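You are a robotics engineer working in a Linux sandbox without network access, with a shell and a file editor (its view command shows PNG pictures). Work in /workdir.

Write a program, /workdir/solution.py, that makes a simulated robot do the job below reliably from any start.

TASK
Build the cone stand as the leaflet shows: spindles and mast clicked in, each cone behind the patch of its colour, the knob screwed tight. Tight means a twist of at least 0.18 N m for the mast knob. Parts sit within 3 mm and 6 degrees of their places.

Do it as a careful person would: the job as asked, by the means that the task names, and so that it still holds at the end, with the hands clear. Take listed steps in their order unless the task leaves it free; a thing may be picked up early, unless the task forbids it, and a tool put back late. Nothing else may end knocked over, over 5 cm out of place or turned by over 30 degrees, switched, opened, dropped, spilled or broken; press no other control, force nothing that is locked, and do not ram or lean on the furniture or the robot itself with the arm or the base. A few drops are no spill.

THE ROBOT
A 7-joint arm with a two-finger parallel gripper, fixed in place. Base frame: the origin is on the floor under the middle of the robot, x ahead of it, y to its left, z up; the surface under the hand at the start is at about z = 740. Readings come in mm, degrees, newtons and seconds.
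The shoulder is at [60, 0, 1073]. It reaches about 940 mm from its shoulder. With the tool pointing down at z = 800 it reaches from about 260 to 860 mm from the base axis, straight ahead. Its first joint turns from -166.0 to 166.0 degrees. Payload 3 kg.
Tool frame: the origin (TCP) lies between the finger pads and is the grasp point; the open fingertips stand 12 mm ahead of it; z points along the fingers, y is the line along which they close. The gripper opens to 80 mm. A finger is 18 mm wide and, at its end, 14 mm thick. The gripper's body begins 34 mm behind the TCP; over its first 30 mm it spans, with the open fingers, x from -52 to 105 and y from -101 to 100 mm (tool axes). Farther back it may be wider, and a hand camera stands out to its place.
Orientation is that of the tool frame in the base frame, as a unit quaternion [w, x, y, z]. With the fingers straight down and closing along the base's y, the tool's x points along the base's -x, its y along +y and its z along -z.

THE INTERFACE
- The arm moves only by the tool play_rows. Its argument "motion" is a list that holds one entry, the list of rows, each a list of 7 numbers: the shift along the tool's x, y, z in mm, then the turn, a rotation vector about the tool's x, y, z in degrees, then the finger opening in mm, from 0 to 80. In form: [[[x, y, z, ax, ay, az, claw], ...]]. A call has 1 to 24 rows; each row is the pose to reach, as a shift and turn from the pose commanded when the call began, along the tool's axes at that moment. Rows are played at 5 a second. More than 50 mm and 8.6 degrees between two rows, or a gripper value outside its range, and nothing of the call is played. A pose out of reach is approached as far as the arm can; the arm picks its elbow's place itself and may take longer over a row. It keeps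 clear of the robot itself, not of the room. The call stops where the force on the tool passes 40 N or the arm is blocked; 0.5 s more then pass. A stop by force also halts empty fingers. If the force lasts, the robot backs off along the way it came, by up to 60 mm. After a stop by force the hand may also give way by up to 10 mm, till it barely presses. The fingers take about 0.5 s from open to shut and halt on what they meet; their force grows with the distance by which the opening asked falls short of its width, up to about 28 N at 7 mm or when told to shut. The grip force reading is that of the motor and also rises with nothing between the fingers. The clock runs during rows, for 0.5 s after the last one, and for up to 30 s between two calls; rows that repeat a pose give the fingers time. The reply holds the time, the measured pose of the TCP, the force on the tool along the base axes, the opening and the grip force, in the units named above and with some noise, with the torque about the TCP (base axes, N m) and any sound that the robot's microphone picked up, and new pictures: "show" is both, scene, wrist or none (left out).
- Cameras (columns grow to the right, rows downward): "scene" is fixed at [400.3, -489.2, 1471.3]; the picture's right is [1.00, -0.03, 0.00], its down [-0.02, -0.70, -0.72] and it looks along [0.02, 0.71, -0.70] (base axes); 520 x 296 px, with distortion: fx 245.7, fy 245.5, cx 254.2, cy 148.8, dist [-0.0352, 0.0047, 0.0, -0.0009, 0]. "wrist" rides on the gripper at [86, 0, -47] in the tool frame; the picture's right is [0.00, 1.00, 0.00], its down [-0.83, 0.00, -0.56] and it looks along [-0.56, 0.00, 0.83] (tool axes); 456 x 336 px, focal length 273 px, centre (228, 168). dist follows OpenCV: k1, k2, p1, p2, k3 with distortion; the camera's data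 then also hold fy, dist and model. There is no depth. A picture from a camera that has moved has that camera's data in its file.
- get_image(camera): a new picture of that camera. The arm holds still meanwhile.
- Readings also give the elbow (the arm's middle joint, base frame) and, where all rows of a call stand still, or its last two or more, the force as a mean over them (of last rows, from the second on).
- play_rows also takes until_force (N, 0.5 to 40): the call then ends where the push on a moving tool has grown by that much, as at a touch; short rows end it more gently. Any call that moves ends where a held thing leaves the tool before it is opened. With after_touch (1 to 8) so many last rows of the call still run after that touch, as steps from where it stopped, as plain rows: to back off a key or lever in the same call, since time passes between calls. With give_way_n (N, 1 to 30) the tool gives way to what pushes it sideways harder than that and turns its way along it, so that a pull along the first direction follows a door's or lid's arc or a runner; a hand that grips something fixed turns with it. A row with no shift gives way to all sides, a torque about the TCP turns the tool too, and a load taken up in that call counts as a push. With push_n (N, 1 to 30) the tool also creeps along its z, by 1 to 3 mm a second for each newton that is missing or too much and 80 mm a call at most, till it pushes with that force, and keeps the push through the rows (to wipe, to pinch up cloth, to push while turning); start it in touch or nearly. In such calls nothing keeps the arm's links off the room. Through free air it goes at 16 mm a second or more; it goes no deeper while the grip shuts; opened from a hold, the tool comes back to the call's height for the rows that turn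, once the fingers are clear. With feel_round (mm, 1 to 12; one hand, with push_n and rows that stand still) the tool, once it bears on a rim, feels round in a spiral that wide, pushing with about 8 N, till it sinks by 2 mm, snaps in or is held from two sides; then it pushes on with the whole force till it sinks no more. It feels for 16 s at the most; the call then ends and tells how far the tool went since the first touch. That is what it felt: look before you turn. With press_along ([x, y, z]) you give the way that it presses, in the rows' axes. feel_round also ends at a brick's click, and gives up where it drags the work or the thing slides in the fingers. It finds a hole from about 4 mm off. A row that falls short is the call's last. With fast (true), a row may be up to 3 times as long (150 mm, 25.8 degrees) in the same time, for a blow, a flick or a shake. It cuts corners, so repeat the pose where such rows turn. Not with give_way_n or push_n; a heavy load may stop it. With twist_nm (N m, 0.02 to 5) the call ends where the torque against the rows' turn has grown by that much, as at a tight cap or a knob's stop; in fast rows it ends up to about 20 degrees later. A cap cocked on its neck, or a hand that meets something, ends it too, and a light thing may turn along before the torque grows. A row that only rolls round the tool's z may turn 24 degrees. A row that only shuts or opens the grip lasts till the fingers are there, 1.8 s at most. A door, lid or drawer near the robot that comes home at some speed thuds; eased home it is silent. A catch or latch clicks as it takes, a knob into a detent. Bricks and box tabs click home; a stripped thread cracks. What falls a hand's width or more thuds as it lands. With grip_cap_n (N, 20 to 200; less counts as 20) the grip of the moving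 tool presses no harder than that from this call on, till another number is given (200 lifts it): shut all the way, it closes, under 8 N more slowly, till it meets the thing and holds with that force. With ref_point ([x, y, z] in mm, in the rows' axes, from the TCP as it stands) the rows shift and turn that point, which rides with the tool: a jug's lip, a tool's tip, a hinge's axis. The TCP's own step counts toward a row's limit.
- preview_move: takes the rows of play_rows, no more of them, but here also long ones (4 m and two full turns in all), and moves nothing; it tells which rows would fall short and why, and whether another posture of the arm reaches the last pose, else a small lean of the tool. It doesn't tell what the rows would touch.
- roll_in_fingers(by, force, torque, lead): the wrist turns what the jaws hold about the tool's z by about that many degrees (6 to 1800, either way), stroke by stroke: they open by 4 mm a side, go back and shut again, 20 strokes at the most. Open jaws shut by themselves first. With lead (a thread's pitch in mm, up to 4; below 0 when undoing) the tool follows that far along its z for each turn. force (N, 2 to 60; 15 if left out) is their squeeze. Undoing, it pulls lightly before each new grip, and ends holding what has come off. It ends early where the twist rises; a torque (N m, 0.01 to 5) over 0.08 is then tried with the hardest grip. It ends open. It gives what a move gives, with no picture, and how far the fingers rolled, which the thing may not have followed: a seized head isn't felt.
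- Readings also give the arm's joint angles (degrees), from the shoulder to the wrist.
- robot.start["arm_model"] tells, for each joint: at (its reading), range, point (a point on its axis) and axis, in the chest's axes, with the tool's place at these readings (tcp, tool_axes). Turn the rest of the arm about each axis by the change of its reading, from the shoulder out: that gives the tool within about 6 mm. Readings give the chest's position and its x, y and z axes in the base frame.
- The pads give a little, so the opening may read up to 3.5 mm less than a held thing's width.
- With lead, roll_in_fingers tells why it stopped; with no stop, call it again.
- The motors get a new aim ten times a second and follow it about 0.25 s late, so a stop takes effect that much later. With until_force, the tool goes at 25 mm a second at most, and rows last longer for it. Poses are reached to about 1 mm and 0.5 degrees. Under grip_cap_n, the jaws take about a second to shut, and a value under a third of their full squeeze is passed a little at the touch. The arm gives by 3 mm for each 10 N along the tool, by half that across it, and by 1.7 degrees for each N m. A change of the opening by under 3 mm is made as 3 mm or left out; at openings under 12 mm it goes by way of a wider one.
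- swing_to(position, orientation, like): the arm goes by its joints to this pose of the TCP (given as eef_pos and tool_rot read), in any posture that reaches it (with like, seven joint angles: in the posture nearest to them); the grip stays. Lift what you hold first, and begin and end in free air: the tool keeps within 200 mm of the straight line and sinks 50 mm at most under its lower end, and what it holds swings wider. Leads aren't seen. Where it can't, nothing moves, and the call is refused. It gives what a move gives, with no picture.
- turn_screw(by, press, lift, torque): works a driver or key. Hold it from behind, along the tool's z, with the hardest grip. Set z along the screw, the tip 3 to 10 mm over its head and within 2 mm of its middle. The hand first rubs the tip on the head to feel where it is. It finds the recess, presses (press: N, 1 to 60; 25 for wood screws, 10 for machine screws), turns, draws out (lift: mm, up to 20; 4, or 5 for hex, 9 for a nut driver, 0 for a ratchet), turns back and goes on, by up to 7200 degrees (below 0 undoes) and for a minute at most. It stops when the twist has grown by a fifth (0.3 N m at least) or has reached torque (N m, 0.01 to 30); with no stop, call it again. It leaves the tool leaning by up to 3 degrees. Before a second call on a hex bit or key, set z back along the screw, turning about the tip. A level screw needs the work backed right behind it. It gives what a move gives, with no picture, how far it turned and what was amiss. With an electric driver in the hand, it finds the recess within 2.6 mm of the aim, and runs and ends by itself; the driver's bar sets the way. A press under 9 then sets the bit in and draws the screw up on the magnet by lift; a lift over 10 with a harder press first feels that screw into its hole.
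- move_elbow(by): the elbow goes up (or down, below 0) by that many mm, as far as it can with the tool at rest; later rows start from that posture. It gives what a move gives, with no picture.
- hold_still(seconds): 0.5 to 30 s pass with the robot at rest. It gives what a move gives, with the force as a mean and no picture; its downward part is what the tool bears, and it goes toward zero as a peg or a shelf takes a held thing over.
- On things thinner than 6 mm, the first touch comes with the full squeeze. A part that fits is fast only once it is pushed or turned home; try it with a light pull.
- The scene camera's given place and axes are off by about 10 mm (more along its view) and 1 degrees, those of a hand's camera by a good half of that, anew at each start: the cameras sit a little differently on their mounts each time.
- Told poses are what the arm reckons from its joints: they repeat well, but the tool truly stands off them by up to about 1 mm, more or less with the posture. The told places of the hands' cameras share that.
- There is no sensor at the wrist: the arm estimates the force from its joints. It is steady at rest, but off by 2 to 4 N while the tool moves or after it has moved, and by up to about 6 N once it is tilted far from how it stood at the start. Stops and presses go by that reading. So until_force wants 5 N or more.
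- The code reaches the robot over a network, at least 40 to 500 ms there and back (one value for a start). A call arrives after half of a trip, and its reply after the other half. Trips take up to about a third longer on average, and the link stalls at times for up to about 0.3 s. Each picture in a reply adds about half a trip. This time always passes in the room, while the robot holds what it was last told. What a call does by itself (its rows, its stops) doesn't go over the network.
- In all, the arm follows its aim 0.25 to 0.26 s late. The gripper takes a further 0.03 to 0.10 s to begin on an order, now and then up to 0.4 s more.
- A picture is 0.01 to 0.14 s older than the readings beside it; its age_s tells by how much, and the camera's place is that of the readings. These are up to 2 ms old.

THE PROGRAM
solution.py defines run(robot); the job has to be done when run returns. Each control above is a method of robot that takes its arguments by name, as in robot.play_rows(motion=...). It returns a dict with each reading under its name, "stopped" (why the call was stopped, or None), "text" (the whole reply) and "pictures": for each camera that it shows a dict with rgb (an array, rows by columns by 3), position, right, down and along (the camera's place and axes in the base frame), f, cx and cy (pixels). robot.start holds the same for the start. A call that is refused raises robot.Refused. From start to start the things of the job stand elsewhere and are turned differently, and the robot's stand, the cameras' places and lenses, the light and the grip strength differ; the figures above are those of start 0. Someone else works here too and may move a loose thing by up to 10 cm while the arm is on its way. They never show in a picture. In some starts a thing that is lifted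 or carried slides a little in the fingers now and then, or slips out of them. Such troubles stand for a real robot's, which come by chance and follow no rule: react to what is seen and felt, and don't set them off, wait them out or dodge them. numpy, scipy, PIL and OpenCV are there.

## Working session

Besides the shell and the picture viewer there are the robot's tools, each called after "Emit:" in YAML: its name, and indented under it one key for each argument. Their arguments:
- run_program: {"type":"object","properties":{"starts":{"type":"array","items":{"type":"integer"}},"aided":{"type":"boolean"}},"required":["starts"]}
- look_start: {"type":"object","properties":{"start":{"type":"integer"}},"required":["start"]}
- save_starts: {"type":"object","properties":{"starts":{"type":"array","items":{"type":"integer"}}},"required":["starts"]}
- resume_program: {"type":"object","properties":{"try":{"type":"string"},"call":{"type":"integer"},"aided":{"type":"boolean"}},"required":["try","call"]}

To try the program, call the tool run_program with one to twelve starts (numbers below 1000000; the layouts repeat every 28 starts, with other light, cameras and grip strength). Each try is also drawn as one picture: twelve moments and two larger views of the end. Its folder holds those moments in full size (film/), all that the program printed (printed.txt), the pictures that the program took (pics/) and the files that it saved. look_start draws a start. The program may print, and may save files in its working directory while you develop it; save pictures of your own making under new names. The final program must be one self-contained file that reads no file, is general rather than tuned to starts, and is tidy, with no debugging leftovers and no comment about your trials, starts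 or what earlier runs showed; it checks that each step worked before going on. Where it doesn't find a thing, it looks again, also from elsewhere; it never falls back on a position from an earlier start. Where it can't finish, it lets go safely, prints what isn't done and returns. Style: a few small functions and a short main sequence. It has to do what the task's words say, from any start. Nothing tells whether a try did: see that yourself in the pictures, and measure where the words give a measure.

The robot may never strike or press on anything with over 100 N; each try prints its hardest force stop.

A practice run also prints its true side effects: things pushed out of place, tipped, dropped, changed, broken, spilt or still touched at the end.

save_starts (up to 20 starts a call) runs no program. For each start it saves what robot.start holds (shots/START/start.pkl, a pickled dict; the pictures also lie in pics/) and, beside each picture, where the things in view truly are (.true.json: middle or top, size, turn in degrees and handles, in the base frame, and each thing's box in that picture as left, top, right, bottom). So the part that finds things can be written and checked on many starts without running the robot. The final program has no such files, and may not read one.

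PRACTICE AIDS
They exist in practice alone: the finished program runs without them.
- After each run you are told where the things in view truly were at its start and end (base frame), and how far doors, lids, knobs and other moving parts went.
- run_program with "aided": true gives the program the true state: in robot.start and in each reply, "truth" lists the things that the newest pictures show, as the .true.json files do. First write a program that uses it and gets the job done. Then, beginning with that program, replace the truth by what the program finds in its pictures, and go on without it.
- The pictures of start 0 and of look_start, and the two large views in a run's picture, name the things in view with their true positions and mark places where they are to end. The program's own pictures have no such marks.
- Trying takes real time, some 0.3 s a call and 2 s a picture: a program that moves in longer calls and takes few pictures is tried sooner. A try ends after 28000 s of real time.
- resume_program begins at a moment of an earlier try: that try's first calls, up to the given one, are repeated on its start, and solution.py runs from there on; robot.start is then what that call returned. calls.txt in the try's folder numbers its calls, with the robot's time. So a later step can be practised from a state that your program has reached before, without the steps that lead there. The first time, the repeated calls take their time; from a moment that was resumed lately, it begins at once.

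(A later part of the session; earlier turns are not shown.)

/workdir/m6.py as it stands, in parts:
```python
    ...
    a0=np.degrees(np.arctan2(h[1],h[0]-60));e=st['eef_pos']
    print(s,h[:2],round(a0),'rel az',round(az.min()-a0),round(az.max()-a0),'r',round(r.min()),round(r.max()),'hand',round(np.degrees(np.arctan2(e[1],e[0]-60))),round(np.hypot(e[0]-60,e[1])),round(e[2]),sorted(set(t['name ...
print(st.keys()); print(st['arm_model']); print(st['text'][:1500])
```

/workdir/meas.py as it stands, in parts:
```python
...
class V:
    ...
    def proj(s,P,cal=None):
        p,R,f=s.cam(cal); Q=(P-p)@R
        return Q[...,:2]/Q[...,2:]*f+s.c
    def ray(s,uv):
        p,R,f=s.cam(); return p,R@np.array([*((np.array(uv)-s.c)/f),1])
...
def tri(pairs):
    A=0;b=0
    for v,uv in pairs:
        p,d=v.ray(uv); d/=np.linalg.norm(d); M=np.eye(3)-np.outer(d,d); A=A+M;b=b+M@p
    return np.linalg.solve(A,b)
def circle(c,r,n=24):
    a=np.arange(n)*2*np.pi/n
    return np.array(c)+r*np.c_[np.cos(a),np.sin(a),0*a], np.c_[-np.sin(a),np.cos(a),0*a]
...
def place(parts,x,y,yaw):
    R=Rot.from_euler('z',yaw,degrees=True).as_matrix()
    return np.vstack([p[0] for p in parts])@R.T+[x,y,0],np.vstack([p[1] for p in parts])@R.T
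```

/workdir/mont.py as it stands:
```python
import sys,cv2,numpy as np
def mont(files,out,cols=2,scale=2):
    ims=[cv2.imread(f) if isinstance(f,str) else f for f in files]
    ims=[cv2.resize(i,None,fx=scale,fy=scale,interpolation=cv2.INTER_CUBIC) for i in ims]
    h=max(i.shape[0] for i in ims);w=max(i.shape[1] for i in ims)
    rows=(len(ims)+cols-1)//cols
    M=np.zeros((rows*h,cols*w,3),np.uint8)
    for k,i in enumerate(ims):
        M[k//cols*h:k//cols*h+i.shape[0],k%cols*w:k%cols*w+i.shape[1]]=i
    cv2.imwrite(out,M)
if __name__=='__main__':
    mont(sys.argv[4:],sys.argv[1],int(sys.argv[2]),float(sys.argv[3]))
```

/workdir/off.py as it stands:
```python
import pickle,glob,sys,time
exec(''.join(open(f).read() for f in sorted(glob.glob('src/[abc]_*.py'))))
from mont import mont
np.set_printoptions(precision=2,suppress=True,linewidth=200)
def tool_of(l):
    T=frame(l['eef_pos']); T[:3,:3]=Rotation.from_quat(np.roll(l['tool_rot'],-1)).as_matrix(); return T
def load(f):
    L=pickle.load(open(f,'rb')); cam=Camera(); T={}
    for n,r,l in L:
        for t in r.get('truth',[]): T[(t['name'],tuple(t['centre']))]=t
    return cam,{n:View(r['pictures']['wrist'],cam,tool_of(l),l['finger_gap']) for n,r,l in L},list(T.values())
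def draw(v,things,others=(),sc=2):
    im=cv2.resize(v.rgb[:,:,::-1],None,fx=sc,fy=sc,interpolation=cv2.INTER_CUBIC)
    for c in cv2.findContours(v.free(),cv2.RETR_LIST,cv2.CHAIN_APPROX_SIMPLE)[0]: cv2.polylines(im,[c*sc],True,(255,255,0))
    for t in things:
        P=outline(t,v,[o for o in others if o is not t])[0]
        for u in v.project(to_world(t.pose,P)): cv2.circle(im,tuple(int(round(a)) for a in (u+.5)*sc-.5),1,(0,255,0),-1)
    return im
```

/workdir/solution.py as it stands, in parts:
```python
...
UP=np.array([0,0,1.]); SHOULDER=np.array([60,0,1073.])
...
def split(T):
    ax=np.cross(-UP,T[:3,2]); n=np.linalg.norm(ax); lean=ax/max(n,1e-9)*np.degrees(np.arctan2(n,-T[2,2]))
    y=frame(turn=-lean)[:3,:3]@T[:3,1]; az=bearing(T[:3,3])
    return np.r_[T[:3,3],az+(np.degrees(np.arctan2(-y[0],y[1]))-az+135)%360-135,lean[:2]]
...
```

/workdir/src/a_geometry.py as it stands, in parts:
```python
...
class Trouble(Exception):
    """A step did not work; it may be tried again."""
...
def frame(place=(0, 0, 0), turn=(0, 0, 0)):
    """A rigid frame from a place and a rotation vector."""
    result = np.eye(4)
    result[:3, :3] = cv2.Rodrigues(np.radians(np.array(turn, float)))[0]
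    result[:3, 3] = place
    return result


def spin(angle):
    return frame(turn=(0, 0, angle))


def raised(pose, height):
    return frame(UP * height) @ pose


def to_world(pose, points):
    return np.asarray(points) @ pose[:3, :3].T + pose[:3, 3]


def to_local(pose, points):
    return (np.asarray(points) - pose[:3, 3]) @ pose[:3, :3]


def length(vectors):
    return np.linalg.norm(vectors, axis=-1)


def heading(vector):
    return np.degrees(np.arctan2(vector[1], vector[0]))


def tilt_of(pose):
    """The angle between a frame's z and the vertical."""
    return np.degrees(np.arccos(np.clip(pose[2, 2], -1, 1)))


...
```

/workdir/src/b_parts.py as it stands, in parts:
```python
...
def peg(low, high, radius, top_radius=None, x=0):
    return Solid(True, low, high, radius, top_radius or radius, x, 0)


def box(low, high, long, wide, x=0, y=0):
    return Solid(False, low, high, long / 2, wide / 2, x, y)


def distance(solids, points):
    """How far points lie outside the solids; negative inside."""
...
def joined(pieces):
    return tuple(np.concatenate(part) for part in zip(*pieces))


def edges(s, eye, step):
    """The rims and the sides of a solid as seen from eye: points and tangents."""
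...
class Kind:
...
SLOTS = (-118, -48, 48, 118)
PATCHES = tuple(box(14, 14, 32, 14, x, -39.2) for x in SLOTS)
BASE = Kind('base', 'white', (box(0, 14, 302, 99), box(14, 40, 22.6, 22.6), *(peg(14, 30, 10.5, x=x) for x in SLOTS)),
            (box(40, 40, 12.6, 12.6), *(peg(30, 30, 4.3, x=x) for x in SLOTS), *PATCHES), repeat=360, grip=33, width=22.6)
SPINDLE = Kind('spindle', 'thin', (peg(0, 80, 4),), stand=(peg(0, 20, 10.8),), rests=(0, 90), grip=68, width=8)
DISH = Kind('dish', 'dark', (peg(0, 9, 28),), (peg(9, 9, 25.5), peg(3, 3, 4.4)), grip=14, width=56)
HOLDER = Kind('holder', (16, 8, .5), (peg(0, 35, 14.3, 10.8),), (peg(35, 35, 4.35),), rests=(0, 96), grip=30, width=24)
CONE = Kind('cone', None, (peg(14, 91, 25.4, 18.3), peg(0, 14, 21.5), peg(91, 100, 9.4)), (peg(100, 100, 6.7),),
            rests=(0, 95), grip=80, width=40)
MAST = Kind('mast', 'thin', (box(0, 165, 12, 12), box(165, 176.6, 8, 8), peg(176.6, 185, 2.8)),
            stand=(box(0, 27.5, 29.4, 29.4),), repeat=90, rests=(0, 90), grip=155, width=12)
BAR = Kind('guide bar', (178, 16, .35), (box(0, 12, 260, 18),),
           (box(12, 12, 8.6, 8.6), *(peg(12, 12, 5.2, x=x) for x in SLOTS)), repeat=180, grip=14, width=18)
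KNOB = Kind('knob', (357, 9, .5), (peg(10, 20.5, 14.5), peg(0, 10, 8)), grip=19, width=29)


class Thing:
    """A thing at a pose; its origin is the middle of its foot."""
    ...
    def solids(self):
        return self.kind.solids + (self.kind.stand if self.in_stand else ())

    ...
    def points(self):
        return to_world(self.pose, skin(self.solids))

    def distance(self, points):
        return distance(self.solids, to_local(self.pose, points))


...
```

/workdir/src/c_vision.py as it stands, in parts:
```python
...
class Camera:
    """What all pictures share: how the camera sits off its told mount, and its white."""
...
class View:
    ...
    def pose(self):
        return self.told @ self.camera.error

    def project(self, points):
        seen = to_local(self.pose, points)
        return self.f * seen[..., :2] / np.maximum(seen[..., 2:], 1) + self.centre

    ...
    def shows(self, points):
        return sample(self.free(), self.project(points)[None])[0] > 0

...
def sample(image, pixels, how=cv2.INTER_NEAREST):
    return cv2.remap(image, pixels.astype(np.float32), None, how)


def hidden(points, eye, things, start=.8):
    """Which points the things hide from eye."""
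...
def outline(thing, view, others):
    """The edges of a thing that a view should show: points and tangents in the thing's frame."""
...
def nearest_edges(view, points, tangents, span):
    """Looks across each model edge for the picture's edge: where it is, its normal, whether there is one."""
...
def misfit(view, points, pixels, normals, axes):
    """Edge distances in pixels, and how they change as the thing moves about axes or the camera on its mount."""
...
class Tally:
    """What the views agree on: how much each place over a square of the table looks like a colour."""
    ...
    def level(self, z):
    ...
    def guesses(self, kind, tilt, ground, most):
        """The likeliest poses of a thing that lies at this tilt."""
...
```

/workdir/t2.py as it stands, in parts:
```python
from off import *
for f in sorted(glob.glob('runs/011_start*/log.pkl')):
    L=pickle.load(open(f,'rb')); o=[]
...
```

```bash
cd /workdir && cat > t1.py <<'EOF'
from off import *
PLATE=replace(BASE,solids=BASE.solids[:1],marks=())
def calib(cam,S,C):
    G=list(Tally(S,'white',(400,300),700).guesses(BASE,0,TABLE,1))
    b=Thing(PLATE,G[0][1]); q0=fit(b,S+C,[],(10,10,5,0,0,5),(20,14,10,7,5),mount=(6,6,6,1,1,1))
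    B=[Thing(BASE,b.pose@spin(a)) for a in(0,180)]; Q=[fit(x,S+C,[],(3,3,3,0,0,2)) for x in B]
    b=B[np.argmax(Q)]; q=fit(b,S+C,[],(10,10,5,0,0,5),(5,3,2,2),mount=(6,6,6,1,1,1))
    return b,np.r_[q0,Q,q]
if __name__=='__main__':
  out={}
  for f in sorted(glob.glob('runs/011_start*/log.pkl')):
    cam,W,T=load(f); S=[v for n,v in W.items() if n[0]=='s']; C=[v for n,v in W.items() if n[0]=='c'];N=[v for n,v in W.items() if n[0]=='n']
    b,q=calib(cam,S,C)
    t=[t for t in T if 'base' in t['name']][0]
    for k in range(2):
        print(f[9:-8],q,b.pose[:3,3],heading(b.pose[:,0]).round(2),t['centre'],t['yaw'],cam.error[:3,3],Rotation.from_matrix(cam.error[:3,:3]).as_rotvec(degrees=True))
        o=''
        for n,v in W.items():
            if n[0] in 'cn':
                c=Thing(BASE,b.pose); q=fit(c,[v],[],(5,5,1,0,0,3)); o+=f' {n}:{q:.2f}{(c.pose-b.pose)[:3,3].round(1)}'
        print('  ',o)
        q=fit(b,S+C+N,[],(10,10,5,0,0,5),(3,2,2),mount=(6,6,6,1,1,1)).round(2)
    out[f]=(b.pose,cam.error)
  pickle.dump(out,open('cal011.pkl','wb'))
EOF
python t1.py
```

```text
start14 [0.71 0.91 0.7  0.91] [739.76 265.97 739.86] 29.82 [739.0, 266.0, 760.0] 30.0 [-0.64 -2.26 -4.22] [-0.   -0.09 -0.01]
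    c180:0.96[ 0.1 -0.1 -0.3] c90:0.92[-0.1  0.1 -0.3] c0:0.92[ 0.4  0.1 -0.1] c-90:0.87[-0.2  0.1  0.1] ct:0.96[ 0.1  0.  -0.5] n0:0.90[0.2 0.1 0.2] n90:0.81[-0.3  1.  -0.2] n180:0.94[-0.7  0.2  0.1] nt:0.97[-0.4  0.3  0. ]
start14 0.9 [739.67 266.14 739.96] 29.83 [739.0, 266.0, 760.0] 30.0 [-0.3  -3.18 -4.39] [-0.16 -0.13 -0.04]
    c180:0.96[ 0.2 -0.3 -0.3] c90:0.92[ 0.  -0.1 -0.5] c0:0.93[ 0.4 -0.1 -0.1] c-90:0.87[-0.2  0.  -0. ] ct:0.96[ 0.2 -0.2 -0.4] n0:0.90[-0.2 -0.1  0.2] n90:0.82[-0.2  0.3 -0.4] n180:0.94[-0.1  0.   0. ] nt:0.97[0.1 0.1 0.1]
start16 [0.72 0.91 0.69 0.91] [514.94 266.15 740.  ] 62.43 [515.0, 266.0, 760.0] 62.0 [ 1.14 -0.73  0.6 ] [ 0.01 -0.53 -0.53]
    c180:0.96[-0.  -0.1 -0.1] c90:0.94[-0.1 -0.1  0.2] c0:0.95[0.1 0.  0. ] c-90:0.92[-0.2  0.1  0.2] ct:0.91[ 0.1  0.  -0.1] n0:0.84[-0.1 -0.   1. ] n90:0.85[-0.4 -0.4  0.7] n180:0.94[ 0.1 -0.9  0.3] nt:0.96[ 0.2 -0.7  0.2]
start16 0.9 [514.98 266.02 740.17] 62.44 [515.0, 266.0, 760.0] 62.0 [ 0.12 -1.29  0.74] [-0.07 -0.37 -0.51]
    c180:0.96[-0.1  0.2 -0.2] c90:0.93[ 0.   0.1 -0.1] c0:0.95[ 0.1  0.  -0.1] c-90:0.92[-0.3  0.2 -0.1] ct:0.92[-0.   0.2 -0.2] n0:0.85[-0.1 -0.4  0.5] n90:0.86[ 0.1 -0.1  0.2] n180:0.94[ 0.1 -0.2  0. ] nt:0.96[ 0.1 -0.  -0.2]
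start17 [0.8  0.9  0.68 0.91] [727.22 316.63 739.57] 65.87 [727.0, 316.0, 760.0] 66.0 [ 4.01 -1.31 10.18] [-0.09  0.22  0.18]
    c180:0.95[-0.1 -0.  -0.1] c90:0.94[ 0.  -0.1 -0.3] c0:0.93[ 0.1  0.1 -0.1] c-90:0.93[-0.1 -0.1 -0.1] ct:0.92[ 0.1  0.  -0.2] n0:0.88[ 0.6 -0.3  0.8] n90:0.88[0.  0.3 0.1] n180:0.87[-0.5 -0.5 -0.1] nt:0.92[-0.3 -0.1 -0.3]
start17 0.9 [727.29 316.51 739.65] 65.88 [727.0, 316.0, 760.0] 66.0 [ 4.34 -2.12 10.17] [-0.21  0.16  0.18]
    c180:0.95[-0.1  0.1 -0.2] c90:0.95[-0.1 -0.1 -0.4] c0:0.94[-0.1  0.3 -0.2] c-90:0.94[-0.1  0.1 -0.3] ct:0.92[-0.   0.2 -0.2] n0:0.88[ 0.1 -0.2  0.5] n90:0.88[-0.   0.  -0.2] n180:0.87[-0.1 -0.3 -0.2] nt:0.92[ 0.1  0.  -0.4]
start20 [0.8  0.81 0.61 0.82] [592.33 268.14 739.11] 34.75 [592.0, 268.0, 760.0] 35.0 [ 3.87  0.59 -0.96] [ 0.02 -0.07 -0.65]
    c180:0.87[-0.1 -0.1 -0.2] c90:0.82[ 0.  -0.  -0.1] c0:0.86[-0.   0.1 -0.1] c-90:0.83[-0.  -0.1 -0.1] ct:0.86[ 0.  -0.  -0.4] n0:0.85[0.7 0.  0.1] n90:0.75[-0.3  0.7 -0.3] n180:0.89[-0.3 -0.4  0.2] nt:0.95[-0.  -0.5  0.2]
start20 0.82 [592.43 268.08 739.2 ] 34.7 [592.0, 268.0, 760.0] 35.0 [ 3.74 -0.33 -1.13] [-0.11 -0.07 -0.61]
    c180:0.87[-0.1  0.  -0.2] c90:0.82[-0.  -0.1 -0.3] c0:0.86[-0.3  0.1 -0.1] c-90:0.84[-0.2  0.1 -0.2] ct:0.86[-0.2  0.1 -0.4] n0:0.86[ 0.1 -0.2  0. ] n90:0.76[-0.1  0.4 -0.5] n180:0.87[-0. -0. -0.] nt:0.95[ 0.2 -0.1  0.2]
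start22 [0.71 0.87 0.66 0.87] [762.08 293.08 739.18] 45.37 [762.0, 292.0, 760.0] 45.0 [-0.16  3.72 -3.66] [ 0.18  0.19 -0.13]
    c180:0.95[-0.8  1.4 -0.6] c90:0.96[-0.1 -0.1 -0.4] c0:0.94[-0. -0. -0.] c-90:0.90[ 0.1 -0.2 -0. ] ct:0.96[ 0.3  0.  -0.3] n0:0.90[ 0.2 -0.2  0.5] n90:0.85[-0.6  0.5 -0.2] n180:0.96[-0.9 -1.  -0.7] nt:0.94[-0.4 -0.9 -0.9]
start22 0.87 [762.09 292.89 739.05] 45.34 [762.0, 292.0, 760.0] 45.0 [-0.68  2.55 -3.95] [ 0.01  0.27 -0.09]
    c180:0.96[-0.6  1.7 -0.5] c90:0.96[-0.1 -0.  -0.4] c0:0.94[-0.2  0.1  0.1] c-90:0.89[-0.1  0.2  0. ] ct:0.95[ 0.2  0.3 -0. ] n0:0.91[-0.3 -0.4  0.6] n90:0.89[-0.1  0.3 -0.3] n180:0.93[-0.3 -0.3 -0.6] nt:0.93[ 0.1 -0.2 -0.6]
start4 [0.7  0.87 0.67 0.87] [659.84 322.99 739.97] 57.48 [661.0, 321.0, 760.0] 57.0 [-0.47 -1.43 -5.  ] [-0.03 -0.25 -0.98]
    c180:0.95[-0.2  0.9 -0.3] c90:0.94[-0.   0.2 -0.3] c0:0.95[ 0.1  0.3 -0.4] c-90:0.92[ 0.1  0.  -0.3] ct:0.95[ 0.5 -1.2 -1. ] n0:0.86[-0.   0.6 -0.1] n90:0.83[-0.1 -0.5 -0.2] n180:0.93[ 0.5 -1.  -0.5] nt:0.96[ 1.4 -1.  -0.8]
start4 0.83 [660.15 322.88 740.16] 57.32 [661.0, 321.0, 760.0] 57.0 [-1.78 -0.93 -5.45] [ 0.04 -0.09 -0.89]
    c180:0.95[-0.5  1.3 -0.1] c90:0.95[-0.1  0.3 -0.1] c0:0.96[-0.2  0.1 -0.3] c-90:0.93[-0.5  0.2 -0.1] ct:0.95[ 0.  -1.3 -0.8] n0:0.86[0.  0.  0.2] n90:0.83[ 0.3 -0.1  0.2] n180:0.93[-0.2 -0.2 -0.2] nt:0.96[ 0.5 -0.4 -0.6]
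start8 [0.84 0.87 0.69 0.88] [368.15 583.97 739.52] 91.49 [369.0, 584.0, 760.0] 91.0 [ 3.82  5.49 -8.3 ] [ 0.09  0.41 -0.25]
    c180:0.94[ 0.  -0.2  0. ] c90:0.90[ 0.1 -0.1  0.1] c0:0.92[0.2 0.  0.1] c-90:0.91[-0.1  0.2  0.4] ct:0.94[-0.2 -0.1  0.1] n0:0.87[ 0.3 -0.   0.9] n90:0.82[0.3 0.  0.4] n180:0.87[-0.2 -0.6 -0.1] nt:0.92[-0.1 -0.   0.2]
start8 0.88 [368.27 583.96 739.63] 91.47 [369.0, 584.0, 760.0] 91.0 [ 4.13  4.99 -8.25] [ 0.02  0.36 -0.26]
    c180:0.94[-0.  -0.2 -0.1] c90:0.90[-0.1 -0.1 -0.1] c0:0.92[-0.  -0.   0.1] c-90:0.91[-0.3  0.2  0.2] ct:0.93[-0.3 -0.1 -0.1] n0:0.88[-0.1 -0.2  0.7] n90:0.83[ 0.2 -0.2  0.1] n180:0.88[-0.  -0.5 -0.3] nt:0.92[0.  0.1 0. ]
```

```bash
cd /workdir && cat > t3.py <<'EOF'
from off import *
CAL=pickle.load(open('cal011.pkl','rb'))
names='L W zp sb sh zs rb rh zb x1 x2 pl pw py'.split()
def mk(x):
    L,W,zp,sb,sh,zs,rb,rh,zb,x1,x2,pl,pw,py=x; X=(-x2,-x1,x1,x2)
    return replace(BASE,solids=(box(0,zp,L,W),box(zp,zs,sb,sb),*(peg(zp,zb,rb,x=a) for a in X)),marks=(box(zs,zs,sh,sh),*(peg(zb,zb,rh,x=a) for a in X),*(box(zp,zp,pl,pw,a,py) for a in X)))
x=np.array([302,99,14,22.6,12.6,40,10.5,4.3,30,48,118,32,14,-39.2])
D=[]
for f in CAL:
    cam,W,T=load(f); cam.error=CAL[f][1]
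    D+=[(v,CAL[f][0]) for n,v in W.items() if n[0] in 'n' or n in('c0','ct')]
def pts(kind,v,pose):
    t=Thing(kind,pose); eye=v.pose[:3,3]; local=to_local(pose,eye)
    return joined([edges(s,local,FIX[i]) for i,s in enumerate(kind.solids)]+[rim(s,s.high,2.47) for s in kind.marks])
FIX=[7.03]+[2.93]*5
for it in range(3):
    A=np.zeros((len(x),len(x)));B=np.zeros(len(x))
    for v,p in D:
        t=Thing(mk(x),p); fit(t,[v],[],(5,5,5,2,2,2))
        P,Tn=pts(t.kind,v,t.pose); Pw=to_world(t.pose,P)
        ok=v.shows(Pw)&~hidden(Pw,v.pose[:3,3],[t])
        pix,nor,there=nearest_edges(v,Pw,Tn@t.pose[:3,:3].T,2)
        off,J=misfit(v,Pw,pix,nor,frame(t.middle)); J=J[:,:6]; K=[]
        for k in range(len(x)):
            y=x.copy();y[k]+=1e-4;Q=pts(mk(y),v,t.pose)[0]
            K.append((misfit(v,to_world(t.pose,Q),pix,nor,frame(t.middle))[0]-off)/1e-4 if len(Q)==len(P) else off*0)
        K=np.array(K).T; w=ok*there/(1+(off/.7)**2)
        K=K-J@np.linalg.solve(J.T*w@J,J.T*w@K); A+=K.T*w@K;B+=K.T@(w*off)
    A+=np.diag([1e6 if n in('zp','x2') else 1 for n in names]); x=x-np.linalg.solve(A,B)*1.3
    print(dict(zip(names,x.round(2).tolist())))
EOF
python t3.py
```

```text
{'L': 300.81, 'W': 98.47, 'zp': 14.0, 'sb': 22.5, 'sh': 12.72, 'zs': 39.71, 'rb': 10.56, 'rh': 4.21, 'zb': 29.45, 'x1': 47.99, 'x2': 118.0, 'pl': 31.92, 'pw': 13.9, 'py': -38.97}
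{'L': 300.48, 'W': 98.22, 'zp': 14.0, 'sb': 22.47, 'sh': 12.7, 'zs': 39.66, 'rb': 10.62, 'rh': 4.21, 'zb': 29.19, 'x1': 47.99, 'x2': 118.0, 'pl': 31.95, 'pw': 13.91, 'py': -38.9}
{'L': 300.37, 'W': 98.11, 'zp': 14.0, 'sb': 22.46, 'sh': 12.69, 'zs': 39.65, 'rb': 10.67, 'rh': 4.2, 'zb': 29.09, 'x1': 48.0, 'x2': 118.0, 'pl': 31.98, 'pw': 13.91, 'py': -38.88}
```

```bash
cd /workdir && sed -i "s/pl pw py'.split/pl pw py zh zsh z0'.split/; s/pl,pw,py=x/pl,pw,py,zh,zsh,z0=x/; s/box(zs,zs,sh,sh)/box(zsh,zsh,sh,sh)/; s/peg(zb,zb,rh/peg(zh,zh,rh/; s/box(0,zp,L,W)/box(z0,zp,L,W)/; s/^x=np.array.*/x=np.array([300.3,98,14,22.5,12.7,39.6,10.7,4.2,29.1,48,118,32,14,-38.9,29.1,39.6,0])/; s/range(3)/range(5)/" t3.py && python t3.py
```

```text
{'L': 300.33, 'W': 98.1, 'zp': 14.0, 'sb': 22.47, 'sh': 12.69, 'zs': 39.56, 'rb': 10.71, 'rh': 4.2, 'zb': 28.94, 'x1': 48.01, 'x2': 118.0, 'pl': 31.97, 'pw': 13.92, 'py': -38.88, 'zh': 29.19, 'zsh': 39.72, 'z0': 1.51}
{'L': 300.35, 'W': 98.15, 'zp': 14.0, 'sb': 22.46, 'sh': 12.69, 'zs': 39.59, 'rb': 10.72, 'rh': 4.2, 'zb': 28.89, 'x1': 48.02, 'x2': 118.0, 'pl': 31.98, 'pw': 13.91, 'py': -38.87, 'zh': 29.2, 'zsh': 39.74, 'z0': 1.85}
{'L': 300.38, 'W': 98.19, 'zp': 14.0, 'sb': 22.46, 'sh': 12.69, 'zs': 39.61, 'rb': 10.72, 'rh': 4.2, 'zb': 28.88, 'x1': 48.02, 'x2': 118.0, 'pl': 31.98, 'pw': 13.91, 'py': -38.86, 'zh': 29.22, 'zsh': 39.75, 'z0': 2.0}
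{'L': 300.38, 'W': 98.2, 'zp': 14.0, 'sb': 22.46, 'sh': 12.69, 'zs': 39.61, 'rb': 10.71, 'rh': 4.2, 'zb': 28.88, 'x1': 48.02, 'x2': 118.0, 'pl': 31.98, 'pw': 13.91, 'py': -38.86, 'zh': 29.22, 'zsh': 39.76, 'z0': 2.07}
{'L': 300.39, 'W': 98.21, 'zp': 14.0, 'sb': 22.46, 'sh': 12.69, 'zs': 39.61, 'rb': 10.72, 'rh': 4.2, 'zb': 28.88, 'x1': 48.02, 'x2': 118.0, 'pl': 31.98, 'pw': 13.91, 'py': -38.86, 'zh': 29.22, 'zsh': 39.76, 'z0': 2.09}
```

```bash
cd /workdir && python - <<'EOF'
import re
s=open('src/b_parts.py').read()
s=s.replace("box(14, 14, 32, 14, x, -39.2)","box(14, 14, 32, 14, x, -38.9)")
s=s.replace("(box(0, 14, 302, 99), box(14, 40, 22.6, 22.6), *(peg(14, 30, 10.5, x=x) for x in SLOTS))","(box(0, 14, 300.5, 98.3), box(14, 39.6, 22.5, 22.5), *(peg(14, 29, 10.7, x=x) for x in SLOTS))")
s=s.replace("(box(40, 40, 12.6, 12.6), *(peg(30, 30, 4.3, x=x) for x in SLOTS), *PATCHES)","(box(39.7, 39.7, 12.7, 12.7), *(peg(29.2, 29.2, 4.2, x=x) for x in SLOTS), *PATCHES)")
open('src/b_parts.py','w').write(s)
EOF
python t1.py | grep -A1 " 0\.[0-9]* \[" | cut -c1-260 | tail -14
cat > t4.py <<'EOF'
from meas import *
L=pickle.load(open('runs/004_start0/log.pkl','rb'))
W={l[0]:V(l[1]['pictures']['wrist']) for l in L}
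o=cv2.SIFT_create(); a=W['leaf']; ka,da=o.detectAndCompute(a.rgb,None); P=[]
for n in('leaf1','leaf2','leaf3','leaf4'):
    b=W[n]; kb,db=o.detectAndCompute(b.rgb,None)
    for m,m2 in cv2.BFMatcher().knnMatch(da,db,k=2):
        if m.distance<.6*m2.distance:
            u,v=ka[m.queryIdx].pt,kb[m.trainIdx].pt; p=tri([(a,u),(b,v)])
            if np.linalg.norm(a.proj(p)-u)<2 and 67<u[0]<331 and 57<u[1]<241: P.append(p)
P=np.array(P)
for k in range(4):
    c=P.mean(0); n=np.linalg.svd(P-c)[2][2]; d=(P-c)@n; P=P[abs(d)<2*d.std()]
print(len(P),n,np.degrees(np.arcsin(abs(n[2]))))
C=[]
for uv in((67,45),(333,57),(331,245),(62,241)):
    p,d=a.ray(uv); C.append(p+d*((c-p)@n)/(d@n))
C=np.array(C);print(C,np.linalg.norm(C-np.roll(C,1,0),axis=1))
EOF
python t4.py
```

```text
start17 0.91 [727.38 316.4  740.19] 65.87 [727.0, 316.0, 760.0] 66.0 [ 4.38 -1.95 10.36] [-0.18  0.15  0.19]
    c180:0.96[-0.1  0.2 -0. ] c90:0.95[-0.1 -0.  -0.2] c0:0.93[-0.1  0.4 -0.2] c-90:0.95[-0.2  0.1 -0.3] ct:0.94[-0.1  0.3 -0.1] n0:0.86[ 0.2 -0.1  0.2] n90:0.90[-0.1 -0.2 -0. ] n180:0.91[-0.1 -0.2 -0.1] nt:0.95[ 0.   0.1 -0.2]
--
start20 0.84 [592.45 268.03 739.8 ] 34.71 [592.0, 268.0, 760.0] 35.0 [ 3.77 -0.14 -0.85] [-0.08 -0.07 -0.61]
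    c180:0.88[-0.1  0.  -0.1] c90:0.83[-0.  -0.1 -0. ] c0:0.84[-0.2  0.2 -0. ] c-90:0.83[-0.1  0.1 -0.1] ct:0.88[-0.2  0.1 -0.2] n0:0.86[-0.  -0.2  0.2] n90:0.82[-0.1  0.2 -0.3] n180:0.92[0.  0.  0.1] nt:0.94[ 0.1 -0.1  0.2]
--
start22 0.89 [762.1  292.83 739.71] 45.33 [762.0, 292.0, 760.0] 45.0 [-0.69  2.66 -3.81] [ 0.03  0.27 -0.09]
    c180:0.95[-0.6  1.8 -0.4] c90:0.94[-0.  -0.  -0.2] c0:0.93[-0.2  0.1  0.2] c-90:0.91[-0.   0.2  0. ] ct:0.95[0.2 0.3 0.2] n0:0.91[-0.4 -0.5  0.4] n90:0.93[-0.   0.2 -0.2] n180:0.97[-0.1 -0.1 -0.1] nt:0.97[ 0.1 -0.2 -0.4]
--
start4 0.85 [660.21 322.81 740.62] 57.32 [661.0, 321.0, 760.0] 57.0 [-1.72 -0.82 -5.24] [ 0.06 -0.1  -0.89]
    c180:0.93[-0.5  1.4  0.2] c90:0.92[-0.   0.4  0.1] c0:0.96[-0.2  0.2 -0.2] c-90:0.90[-0.6  0.3  0.1] ct:0.95[-0.  -1.2 -0.5] n0:0.90[0.  0.1 0. ] n90:0.87[ 0.2 -0.   0.1] n180:0.95[-0.2 -0.2 -0. ] nt:0.95[ 0.6 -0.3 -0.3]
--
start8 0.88 [368.33 583.89 740.36] 91.45 [369.0, 584.0, 760.0] 91.0 [ 4.18  5.33 -8.  ] [ 0.08  0.35 -0.27]
    c180:0.94[-0.1 -0.1  0. ] c90:0.90[-0.1 -0.1  0.1] c0:0.92[-0.   0.1  0.1] c-90:0.91[-0.3  0.3  0.3] ct:0.93[-0.4 -0.   0.1] n0:0.88[-0.   0.1  0.3] n90:0.87[ 0.2 -0.1  0.1] n180:0.91[-0.  -0.4 -0.2] nt:0.92[0.  0.1 0. ]
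196 [ 0.6   0.62 -0.51] 30.61924610209191
[[ 752.29  481.5   725.67]
 [ 458.56  784.65  745.71]
 [ 567.55  888.92 1000.41]
 [ 869.58  589.03  994.11]] [312.05 422.59 296.02 425.68]
```

```bash
cd /workdir && python - <<'EOF'
s=open('src/b_parts.py').read()
s=s.replace("""grip=19, width=29)
""","""grip=19, width=29)
LEAFLET = Kind('leaflet', 'white', (box(0, 297, 3, 420),))
BOARD_HEIGHT = 8
""")
open('src/b_parts.py','w').write(s)
EOF
cat > src/d_scene.py <<'EOF'
class Scene:
    """What is known to be on the table."""

    def __init__(self):
        self.camera = Camera()
        self.base, self.table = None, TABLE
        self.boards, self.fixed, self.loose = [], [], []
        self.mounted = []  # pairs of a part and its pose on the base

    def things(self, without=None):
        """Everything that stands higher than the boards."""
        for part, seat in self.mounted:
            part.pose = self.base.pose @ seat
        everything = [self.base, *self.fixed, *self.loose, *(part for part, _ in self.mounted)]
        return [thing for thing in everything if thing is not None and thing is not without]

    def find_base(self, views, centre, radius, mount=(0,) * 6):
        """Finds the plate by its outline, then which way round it stands."""
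        plate = replace(BASE, solids=BASE.solids[:1], marks=(), repeat=180)
        error, doubt = self.camera.error, (10, 10, 5, 0, 0, 5)
        for _, pose in Tally(views, 'white', centre, radius).guesses(plate, 0, self.table, 3):
            rough = Thing(plate, pose)
            fit(rough, views, [], doubt, (20, 14, 10, 7, 5), mount=mount)
            ways = [Thing(BASE, rough.pose @ spin(turn)) for turn in (0, 180)]
            quality, base = max(((fit(way, views, [], doubt), way) for way in ways), key=lambda pair: pair[0])
            if quality > .45:
                return base
            self.camera.error = error
        raise Trouble('the base is not in sight')

    def colour_at(self, views, spots):
        """The usual colour of spots on the base, with its brightest channel at one."""
        spots = to_world(self.base.pose, spots)
        colours = np.concatenate([sample(view.image, view.project(spots)[None])[0][view.shows(spots)] for view in views])
        colours = colours[colours.max(1) <= max(250, np.percentile(colours.max(1), 20))]
        return np.median(colours / colours.max(1, keepdims=True), axis=0)

    def learn_colours(self, views):
        """Takes white from the base; returns the kind of cone that belongs behind each patch."""
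        self.camera.white = self.colour_at(views, [(x, y, 14) for x in range(-130, 131, 20) for y in (-22, 25, 38)])
        cones = {}
        for patch in PATCHES:
            colour = self.colour_at(views, [(patch.x + x, patch.y, 14) for x in (-9, 0, 9)]) / self.camera.white
            hue, saturation, _ = cv2.cvtColor(colour[None, None], cv2.COLOR_RGB2HSV)[0, 0]
            cones[patch.x] = replace(CONE, colour=(hue + 3, 12, .3) if saturation > .15 else 'white')
        return cones

    def find_boards(self, views, radius):
        tally = Tally(views, 'board', self.base.middle, radius)
        green = (tally.level(self.table + BOARD_HEIGHT) > .4).astype(np.uint8)
        green = cv2.morphologyEx(green, cv2.MORPH_OPEN, np.ones((4, 4)))
        for contour in cv2.findContours(green, cv2.RETR_EXTERNAL, cv2.CHAIN_APPROX_NONE)[0]:
            middle, size, yaw = cv2.minAreaRect(contour)
            if cv2.contourArea(contour) * CELL ** 2 > 15000:
                kind = Kind('board', 'board', (box(0, BOARD_HEIGHT, *(CELL * np.array(size))),))
                self.boards.append(Thing(kind, frame((*(tally.corner + CELL * np.array(middle)), self.table), (0, 0, yaw))))

    def find_leaflet(self, views, radius):
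        """Finds the leaflet, which leans back from its white foot, so that the hand can keep off it."""
        foot = replace(LEAFLET, solids=(box(0, 4, 60, 420),), repeat=360)
        tried = []
        for _, pose in Tally(views, 'white', self.base.middle, radius).guesses(foot, 0, self.table, 5):
            leaflet = Thing(LEAFLET, pose @ frame((-30, 0, 0), (0, 30, 0)))
            tried.append((fit(leaflet, views, [], (20, 20, 0, 0, 0, 5), (20, 14, 10, 6, 4)), leaflet))
        self.fixed += [leaflet for quality, leaflet in sorted(tried, key=lambda pair: -pair[0])[:1] if quality > .15]
        return [round(t[0],2) for t in tried]

    def measure(self, thing, views):
        """Fits a loose thing; if it lies about level, it is put on the table or a board."""
        others = self.things(thing)
        lean = 15 if thing.kind is DISH else 0 if thing.in_stand else 4
        fit(thing, views, others, (6, 6, 5, lean, lean, 15), (6, 4, 3, 2))
        tilt, axis = tilt_of(thing.pose), np.cross(UP, thing.pose[:3, 2])
        rest = min(thing.kind.rests, key=lambda rest: abs(rest - tilt))
        if abs(rest - tilt) > 6:
            return fit(thing, views, others, (3, 3, 3, 5, 5, 5), (3, 2))
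        middle = frame(thing.middle)
        thing.pose = middle @ frame(turn=axis / (length(axis) + 1e-9) * (rest - tilt)) @ np.linalg.inv(middle) @ thing.pose
        height = thing.points()[:, 2].min() - self.table
        thing.pose = raised(thing.pose, min((-height, BOARD_HEIGHT - height), key=abs))
        return fit(thing, views, others, (3, 3, .3, 0, 0, 5), (3, 2))

    def find(self, kind, views, centre, radius, count):
        """Adds up to count things of a kind that the views show and that are not yet known."""
        tally, tried = Tally(views, kind.colour, centre, radius), []
        for tilt in kind.rests:
            for vote, pose in tally.guesses(kind, tilt, self.table + BOARD_HEIGHT - 1, count + 6):
                thing = Thing(kind, pose, in_stand=bool(kind.stand) and not tilt)
                if not any(overlap(thing, other) for other in self.things()):
                    thing.quality, thing.vote = self.measure(thing, views), vote
                    tried.append(thing)
            if sum(thing.quality > .7 for thing in tried) >= count:
                break
        found = []
        self.tried = tried
        for thing in sorted(tried, key=lambda thing: -thing.quality - thing.vote / 2):
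            if len(found) < count and thing.quality > .45 and not any(overlap(thing, other) for other in self.things()):
                found.append(thing)
                self.loose.append(thing)
        return found


def overlap(one, other):
    """Whether two things take up the same place."""
    return min(other.distance(one.middle), one.distance(other.middle)) < 3 or (other.distance(one.points()) < -2).mean() > .1


EOF
sed -i 's/\[abc\]_/[abcd]_/' off.py
cat > t5.py <<'EOF'
from off import *
CAL=pickle.load(open('cal011.pkl','rb'))
NM={'dish':'cone dish','holder':'cone holder','cone':'overlock cone','spindle':'spindle','mast':'square mast','guide bar':'thread guide bar','knob':'mast knob'}
ims=[]
for f in sorted(CAL)[int(sys.argv[1]):int(sys.argv[2])]:
    cam,W,T=load(f); sc=Scene(); sc.camera=cam; cam.error=CAL[f][1]; sc.base=Thing(BASE,CAL[f][0]); sc.table=sc.base.pose[2,3]
    S=[v for n,v in W.items() if n[0] in 'sc']
    t0=time.time(); cones=sc.learn_colours(list(W.values())); print(f,cam.white,[np.round(c.colour[0]) if c.colour!='white' else 'w' for c in cones.values()])
    sc.find_boards(S,650); print('  boards',[(b.pose[:2,3].round(),round(2*b.solids[0].a),round(2*b.solids[0].b)) for b in sc.boards],sc.find_leaflet(S,650),[l.pose[:2,3].round() for l in sc.fixed],round(time.time()-t0,1))
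    for kind,n in [(c,1) for c in cones.values()]+[(MAST,1),(HOLDER,4),(SPINDLE,4),(DISH,4),(BAR,1),(KNOB,1)]:
        t0=time.time(); F=sc.find(kind,S,sc.base.middle,600,n); o=''
        for t in F:
            tt=[x for x in T if x['name']==NM[kind.name]]
            x=min(tt,key=lambda x:length(x['centre']-t.middle)) if tt else None
            d=t.middle-x['centre'] if x else None
            o+=f" q{t.quality:.2f} v{t.vote:.2f} "+(f"{d.round().astype(int)} T{tilt_of(t.pose):.0f}/{x['tilt']}" if x and length(d)<30 else f'?{t.middle.round().astype(int)} T{tilt_of(t.pose):.0f}')+';'
        rej=sorted([(round(float(t.quality),2),round(float(t.vote),2)) for t in sc.tried if t not in F and not any(overlap(t,u) for u in F)])[-1:]
        print(f'  {kind.name} {len(F)}/{n}',o,'rej',rej,round(time.time()-t0,1))
    M=np.full((650,650,3),255,np.uint8)
    for t in sc.boards+sc.things():
        for p in t.points(): cv2.circle(M,(int((p[0]-sc.base.middle[0])/2+325),int(325-(p[1]-sc.base.middle[1])/2)),1,(200,255,200) if t in sc.boards else (int(p[2]-740),0,0),-1)
    ims.append(M)
mont(ims,f'v/a{sys.argv[1]}.png',4,.7)
EOF
python t5.py 0 4 > o1.txt & python t5.py 4 7 > o2.txt; wait; cat o1.txt o2.txt
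```

```text
runs/011_start14/log.pkl [1.   0.98 0.88] [np.float32(319.0), 'w', np.float32(333.0), np.float32(229.0)]
  boards [(array([875.,  32.]), 301, 235)] [np.float64(0.55), np.float64(0.12), np.float64(0.22), np.float64(0.14), np.float64(0.31), np.float64(0.27), np.float64(0.22), np.float64(0.12), np.float64(0.2), np.float64(0.23)] [array([514., 670.])] 3.8
  cone 1/1  q0.86 v0.53 [1 0 1] T0/0; rej [] 0.7
  cone 1/1  q0.82 v0.40 [1 0 1] T0/0; rej [(0.31, 0.22)] 0.9
  cone 1/1  q0.81 v0.45 [1 0 1] T0/0; rej [] 0.6
  cone 1/1  q0.84 v0.50 [ 1 -1  1] T0/0; rej [] 0.6
  mast 1/1  q0.92 v0.48 [1 0 1] T0/0; rej [(0.5, 0.4)] 1.7
  holder 4/4  q0.93 v0.67 [1 0 1] T0/0; q0.94 v0.64 [ 1 -1  1] T0/0; q0.92 v0.63 [ 1 -1  1] T96/95; q0.86 v0.62 [0 0 1] T0/2; rej [] 2.4
  spindle 4/4  q0.86 v0.57 [0 0 1] T0/0; q0.85 v0.53 [ 1 -1  1] T0/0; q0.84 v0.54 [0 1 1] T0/0; q0.80 v0.58 [0 0 1] T0/0; rej [(0.49, 0.4)] 1.1
  dish 4/4  q0.79 v0.91 [1 0 1] T0/0; q0.73 v0.88 [1 0 1] T0/0; q0.78 v0.74 [1 0 1] T0/0; q0.71 v0.82 [0 0 1] T0/0; rej [(0.66, 0.37)] 0.9
  guide bar 1/1  q0.93 v0.57 [0 0 1] T0/0; rej [] 1.8
  knob 1/1  q0.88 v0.84 [1 0 1] T0/0; rej [(0.56, 0.34)] 0.7
runs/011_start16/log.pkl [1.   0.99 0.94] [np.float32(311.0), 'w', np.float32(327.0), np.float32(227.0)]
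  boards [(array([275., 416.]), 195, 223), (array([733.,  35.]), 304, 233)] [np.float64(0.09), np.float64(0.93), np.float64(0.16), np.float64(0.17), np.float64(0.36), np.float64(0.14), 0, 0, np.float64(0.23), np.float64(0.16)] [array([ 992., -237.])] 3.5
  cone 1/1  q0.83 v0.50 [-1  0  1] T0/0; rej [] 0.6
  cone 1/1  q0.74 v0.42 [-1  0  1] T0/0; rej [(0.18, 0.27)] 0.9
  cone 1/1  q0.82 v0.36 [0 0 1] T0/0; rej [] 0.6
  cone 1/1  q0.86 v0.48 [-1  0  1] T0/0; rej [] 0.6
  mast 1/1  q0.47 v0.47 [-7 -8  1] T0/0; rej [(0.42, 0.31)] 4.2
  holder 4/4  q0.99 v0.64 [-1  0  1] T0/0; q0.97 v0.67 [-1  0  1] T0/0; q0.92 v0.67 [-1  0  1] T96/95; q0.93 v0.64 [-1  0  1] T96/95; rej [] 2.0
  spindle 4/4  q0.85 v0.64 [-1  0  1] T0/0; q0.81 v0.62 [0 0 1] T0/0; q0.85 v0.52 [-1  0  1] T0/0; q0.83 v0.55 [0 0 1] T0/0; rej [(0.49, 0.45)] 1.2
  dish 4/4  q0.80 v0.95 [0 0 1] T0/0; q0.81 v0.91 [-1  0  1] T0/0; q0.76 v0.90 [-1  0  1] T0/2; q0.74 v0.93 [-1  0  1] T0/0; rej [(0.34, 0.38)] 1.0
  guide bar 1/1  q0.93 v0.69 [-1  0  1] T0/0; rej [] 1.6
  knob 1/1  q0.75 v0.84 [-1  0  1] T0/0; rej [(0.35, 0.37)] 0.6
runs/011_start17/log.pkl [1.   0.96 0.82] [np.float32(306.0), 'w', np.float32(332.0), np.float32(229.0)]
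  boards [(array([448., 461.]), 305, 226), (array([866.,  39.]), 305, 237)] [np.float64(0.67), np.float64(0.24), np.float64(0.17), np.float64(0.22), np.float64(0.15), np.float64(0.19), np.float64(0.18), np.float64(0.19), np.float64(0.26), np.float64(0.18)] [array([549., 635.])] 3.1
  cone 1/1  q0.76 v0.46 [0 0 0] T0/0; rej [] 0.6
  cone 1/1  q0.81 v0.52 [0 0 0] T0/0; rej [(0.25, 0.28)] 0.9
  cone 1/1  q0.76 v0.51 [0 1 0] T0/0; rej [] 0.6
  cone 1/1  q0.80 v0.50 [0 0 0] T0/0; rej [] 0.6
  mast 1/1  q0.87 v0.55 ?[944 142 841] T0; rej [(0.76, 0.49)] 1.7
  holder 4/4  q0.96 v0.76 [0 1 1] T0/0; q0.95 v0.76 [0 0 1] T96/95; q0.93 v0.75 [0 0 1] T0/0; q0.94 v0.74 [-1  0  1] T0/0; rej [] 2.0
  spindle 4/4  q0.82 v0.42 ?[593 496 788] T0; q0.75 v0.42 [-1  0  0] T0/0; q0.74 v0.44 [0 1 0] T0/0; q0.69 v0.49 ?[551 533 788] T0; rej [(0.56, 0.5)] 2.3
  dish 4/4  q0.71 v0.79 [0 0 1] T0/0; q0.73 v0.69 [-1  0  1] T0/0; q0.71 v0.69 [0 0 1] T0/0; q0.58 v0.80 [0 0 0] T13/0; rej [(0.26, 0.36)] 0.9
  guide bar 1/1  q0.97 v0.64 [0 1 0] T0/0; rej [] 1.5
  knob 1/1  q0.77 v0.87 ?[755 -16 758] T0; rej [(0.38, 0.39)] 0.6
runs/011_start20/log.pkl [1.   0.96 0.87] [np.float32(315.0), 'w', np.float32(331.0), np.float32(228.0)]
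  boards [] [np.float64(0.46), np.float64(0.22), np.float64(0.27), np.float64(0.08), np.float64(0.24), np.float64(0.08), np.float64(0.1), np.float64(0.22), np.float64(0.07), np.float64(0.23)] [array([535., 699.])] 2.6
  cone 1/1  q0.79 v0.52 [ 0 -1  0] T0/0; rej [] 0.4
  cone 1/1  q0.75 v0.35 [ 0 -1  0] T0/0; rej [(0.3, 0.24)] 0.5
  cone 1/1  q0.77 v0.36 [1 0 0] T0/0; rej [] 0.4
  cone 1/1  q0.78 v0.50 [0 0 0] T0/0; rej [] 0.4
  mast 1/1  q0.87 v0.42 ?[806 180 840] T0; rej [(0.34, 0.33)] 1.2
  holder 4/4  q0.84 v0.68 [0 0 0] T0/0; q0.84 v0.67 [0 1 0] T0/0; q0.83 v0.66 [0 1 0] T96/95; q0.81 v0.69 [0 1 0] T0/1; rej [] 1.6
  spindle 4/4  q0.78 v0.60 ?[494 517 788] T0; q0.79 v0.53 ?[455 557 788] T0; q0.77 v0.57 [1 0 0] T0/0; q0.73 v0.54 [0 0 0] T0/0; rej [(0.45, 0.42)] 0.8
  dish 4/4  q0.53 v0.92 [ 0  1 -1] T8/0; q0.51 v0.91 [ 0 -1  0] T0/0; q0.50 v0.89 [0 0 0] T0/0; q0.48 v0.83 [ 1  0 -3] T7/17; rej [(0.22, 0.27)] 0.8
  guide bar 1/1  q0.95 v0.61 [0 0 0] T0/0; rej [] 1.5
  knob 1/1  q0.76 v0.74 ?[646  -7 758] T0; rej [(0.67, 0.53)] 0.5
runs/011_start22/log.pkl [1.   0.98 0.92] [np.float32(311.0), 'w', np.float32(330.0), np.float32(227.0)]
  boards [(array([418., 521.]), 236, 223), (array([863., 112.]), 303, 236)] [np.float64(0.81), np.float64(0.32), np.float64(0.2), np.float64(0.17), np.float64(0.18), np.float64(0.19), np.float64(0.15), np.float64(0.19), np.float64(0.16), np.float64(0.15)] [array([648., 736.])] 3.8
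  cone 1/1  q0.80 v0.51 [0 1 0] T0/0; rej [] 0.7
  cone 1/1  q0.72 v0.55 [0 1 0] T0/0; rej [(0.11, 0.21)] 0.8
  cone 1/1  q0.82 v0.47 [-1  1  0] T0/0; rej [] 0.6
  cone 1/1  q0.78 v0.51 [0 1 0] T0/0; rej [] 0.6
  mast 1/1  q0.91 v0.47 ?[939 217 840] T0; rej [(0.54, 0.5)] 1.9
  holder 4/4  q0.97 v0.70 [-1  0  0] T0/0; q0.95 v0.69 [0 0 0] T0/0; q0.95 v0.69 [-1  0  0] T0/0; q0.95 v0.67 [0 0 0] T0/0; rej [] 0.8
  spindle 4/4  q0.82 v0.61 ?[593 558 788] T0; q0.78 v0.61 [-1  0  0] T0/0; q0.80 v0.53 [0 0 0] T0/0; q0.72 v0.58 ?[556 600 788] T0; rej [(0.39, 0.42)] 1.2
  dish 4/4  q0.77 v0.90 [0 0 0] T0/0; q0.75 v0.89 [0 0 0] T0/0; q0.73 v0.88 [0 0 0] T0/0; q0.73 v0.84 [-1  0  0] T0/0; rej [(0.54, 0.34)] 1.1
  guide bar 1/1  q0.96 v0.65 [0 1 0] T0/0; rej [] 1.8
  knob 1/1  q0.85 v0.84 ?[753  55 758] T0; rej [(0.42, 0.27)] 0.7
runs/011_start4/log.pkl [1.   0.93 0.82] [np.float32(310.0), 'w', np.float32(333.0), np.float32(229.0)]
  boards [(array([488., 491.]), 303, 223), (array([869.,  91.]), 304, 235)] [np.float64(0.66), np.float64(0.42), np.float64(0.16), np.float64(0.23), 0, 0, 0, 0, np.float64(0.1), np.float64(0.2)] [array([683., 689.])] 3.4
  cone 1/1  q0.77 v0.50 [0 2 1] T0/0; rej [] 0.6
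  cone 1/1  q0.66 v0.50 [-1  2  1] T0/0; rej [(0.24, 0.44)] 1.9
  cone 1/1  q0.76 v0.48 [-1  3  1] T0/0; rej [] 0.6
  cone 1/1  q0.76 v0.51 [0 2 0] T0/0; rej [] 0.6
  mast 1/1  q0.90 v0.44 [-1  3  1] T0/0; rej [(0.77, 0.48)] 1.5
  holder 4/4  q0.90 v0.75 [-2  1  1] T0/0; q0.85 v0.76 [-1  1  1] T0/0; q0.79 v0.80 [-1  2  1] T96/95; q0.81 v0.72 [-2  1  1] T0/2; rej [] 2.0
  spindle 4/4  q0.80 v0.63 [-1  2  1] T0/0; q0.78 v0.63 [-1  1  1] T0/0; q0.77 v0.65 [-1  1  1] T0/0; q0.81 v0.55 [-1  1  1] T0/0; rej [(0.46, 0.45)] 1.1
  dish 4/4  q0.72 v0.83 [-2  1  1] T0/0; q0.68 v0.88 [-2  0  1] T0/0; q0.67 v0.85 [-1  1  1] T0/0; q0.61 v0.91 [0 1 1] T8/0; rej [(0.22, 0.32)] 1.0
  guide bar 1/1  q0.93 v0.64 [0 2 0] T0/0; rej [] 1.6
  knob 1/1  q0.70 v0.86 [-1  1  1] T0/0; rej [(0.45, 0.22)] 0.7
runs/011_start8/log.pkl [1.   1.   0.92] [np.float32(311.0), 'w', np.float32(334.0), np.float32(227.0)]
  boards [(array([ -7., 592.]), 304, 226), (array([594., 595.]), 236, 304)] [np.float64(0.27), np.float64(0.13), np.float64(0.2), np.float64(0.18), np.float64(0.24), np.float64(0.18), np.float64(0.18), np.float64(0.25), np.float64(0.19), np.float64(0.18)] [array([-69., 804.])] 3.0
  cone 1/1  q0.83 v0.53 [0 0 0] T0/0; rej [] 0.6
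  cone 1/1  q0.75 v0.50 [-1  0  0] T0/0; rej [(0.37, 0.2)] 0.8
  cone 0/1  rej [(0.38, 0.53)] 1.5
  cone 1/1  q0.80 v0.52 [0 0 0] T0/0; rej [] 0.6
  mast 1/1  q0.88 v0.40 [0 0 1] T0/0; rej [(0.46, 0.32)] 1.8
  holder 4/4  q0.88 v0.78 [0 0 1] T0/0; q0.88 v0.77 [-1 -1  1] T0/0; q0.89 v0.72 [-1  0  1] T0/0; q0.85 v0.78 [-1  0  1] T0/0; rej [] 0.7
  spindle 4/4  q0.81 v0.56 [-1  0  0] T0/0; q0.79 v0.46 [-1  0  0] T0/0; q0.76 v0.49 [-1  0  0] T0/0; q0.76 v0.48 ?[ 21 714 788] T0; rej [(0.46, 0.54)] 1.1
  dish 4/4  q0.60 v0.94 [-1 -1  1] T0/0; q0.54 v0.86 [ 0 -1 -1] T9/0; q0.46 v0.82 [0 1 1] T0/16; q0.45 v0.84 [ 0  0 -1] T9/2; rej [(0.47, 0.29)] 0.9
  guide bar 1/1  q0.88 v0.58 [0 0 0] T0/0; rej [] 1.8
  knob 1/1  q0.69 v0.87 [0 0 0] T0/0; rej [(0.63, 0.29)] 0.7
```

```bash
cd /workdir && cat >> off.py <<'EOF'
def crop(v,t,others=(),size=400,both=True):
    u=v.project(t.points()); c=(u.min(0)+u.max(0))/2; h=max((u.max(0)-u.min(0)).max()/2*1.25,12); sc=size/2/h
    M=np.array([[sc,0,size/2-c[0]*sc],[0,sc,size/2-c[1]*sc]]); im=cv2.warpAffine(v.rgb[:,:,::-1],M,(size,size),flags=cv2.INTER_CUBIC)
    P,Tn=outline(t,v,[o for o in others if o is not t])
    if len(P):
        P=to_world(t.pose,P); e,n,ok=nearest_edges(v,P,Tn@t.pose[:3,:3].T,2)
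        for u,k,o in zip(v.project(P),e,ok): cv2.circle(im,tuple(int(round(a)) for a in M@[*u,1]),1,(0,255,0) if o and length(u-k)<1 else (0,0,255),-1)
    return im
EOF
cat > t6.py <<'EOF'
from off import *
CAL=pickle.load(open('cal011.pkl','rb')); ims=[]
for s,c in((20,(181,465)),(20,(363,441)),(8,(25,432)),(4,(469,603))):
    f=f'runs/011_start{s}/log.pkl'; cam,W,T=load(f); cam.error=CAL[f][1]
    x=[x for x in T if length(np.array(x['centre'][:2])-c)<5][0]; print(x)
    t=Thing(DISH,frame(np.array(x['centre'])-[0,0,4]))
    V=[v for v in W.values() if v.shows(t.points()).mean()>.9]; V.sort(key=lambda v:length(v.pose[:3,3]-t.middle))
    ims+=[crop(v,t,size=300) for v in (V*4)[:5]]
mont(ims,'v/a.png',5,1)
EOF
python t6.py
```

```text
{'name': 'cone dish', 'centre': [181.0, 465.0, 752.0], 'size': [56.0, 56.0, 9.0], 'yaw': 127.0, 'tilt': 0, 'foot_top_z': [748.0, 757.0]}
{'name': 'cone dish', 'centre': [363.0, 441.0, 752.0], 'size': [56.0, 56.0, 9.0], 'yaw': -45.0, 'tilt': 0, 'foot_top_z': [748.0, 757.0]}
{'name': 'cone dish', 'centre': [25.0, 432.0, 752.0], 'size': [56.0, 56.0, 9.0], 'yaw': 151.0, 'tilt': 16, 'foot_top_z': [737.0, 767.0]}
{'name': 'cone dish', 'centre': [469.0, 603.0, 752.0], 'size': [56.0, 56.0, 9.0], 'yaw': 118.0, 'tilt': 0, 'foot_top_z': [748.0, 757.0]}
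```

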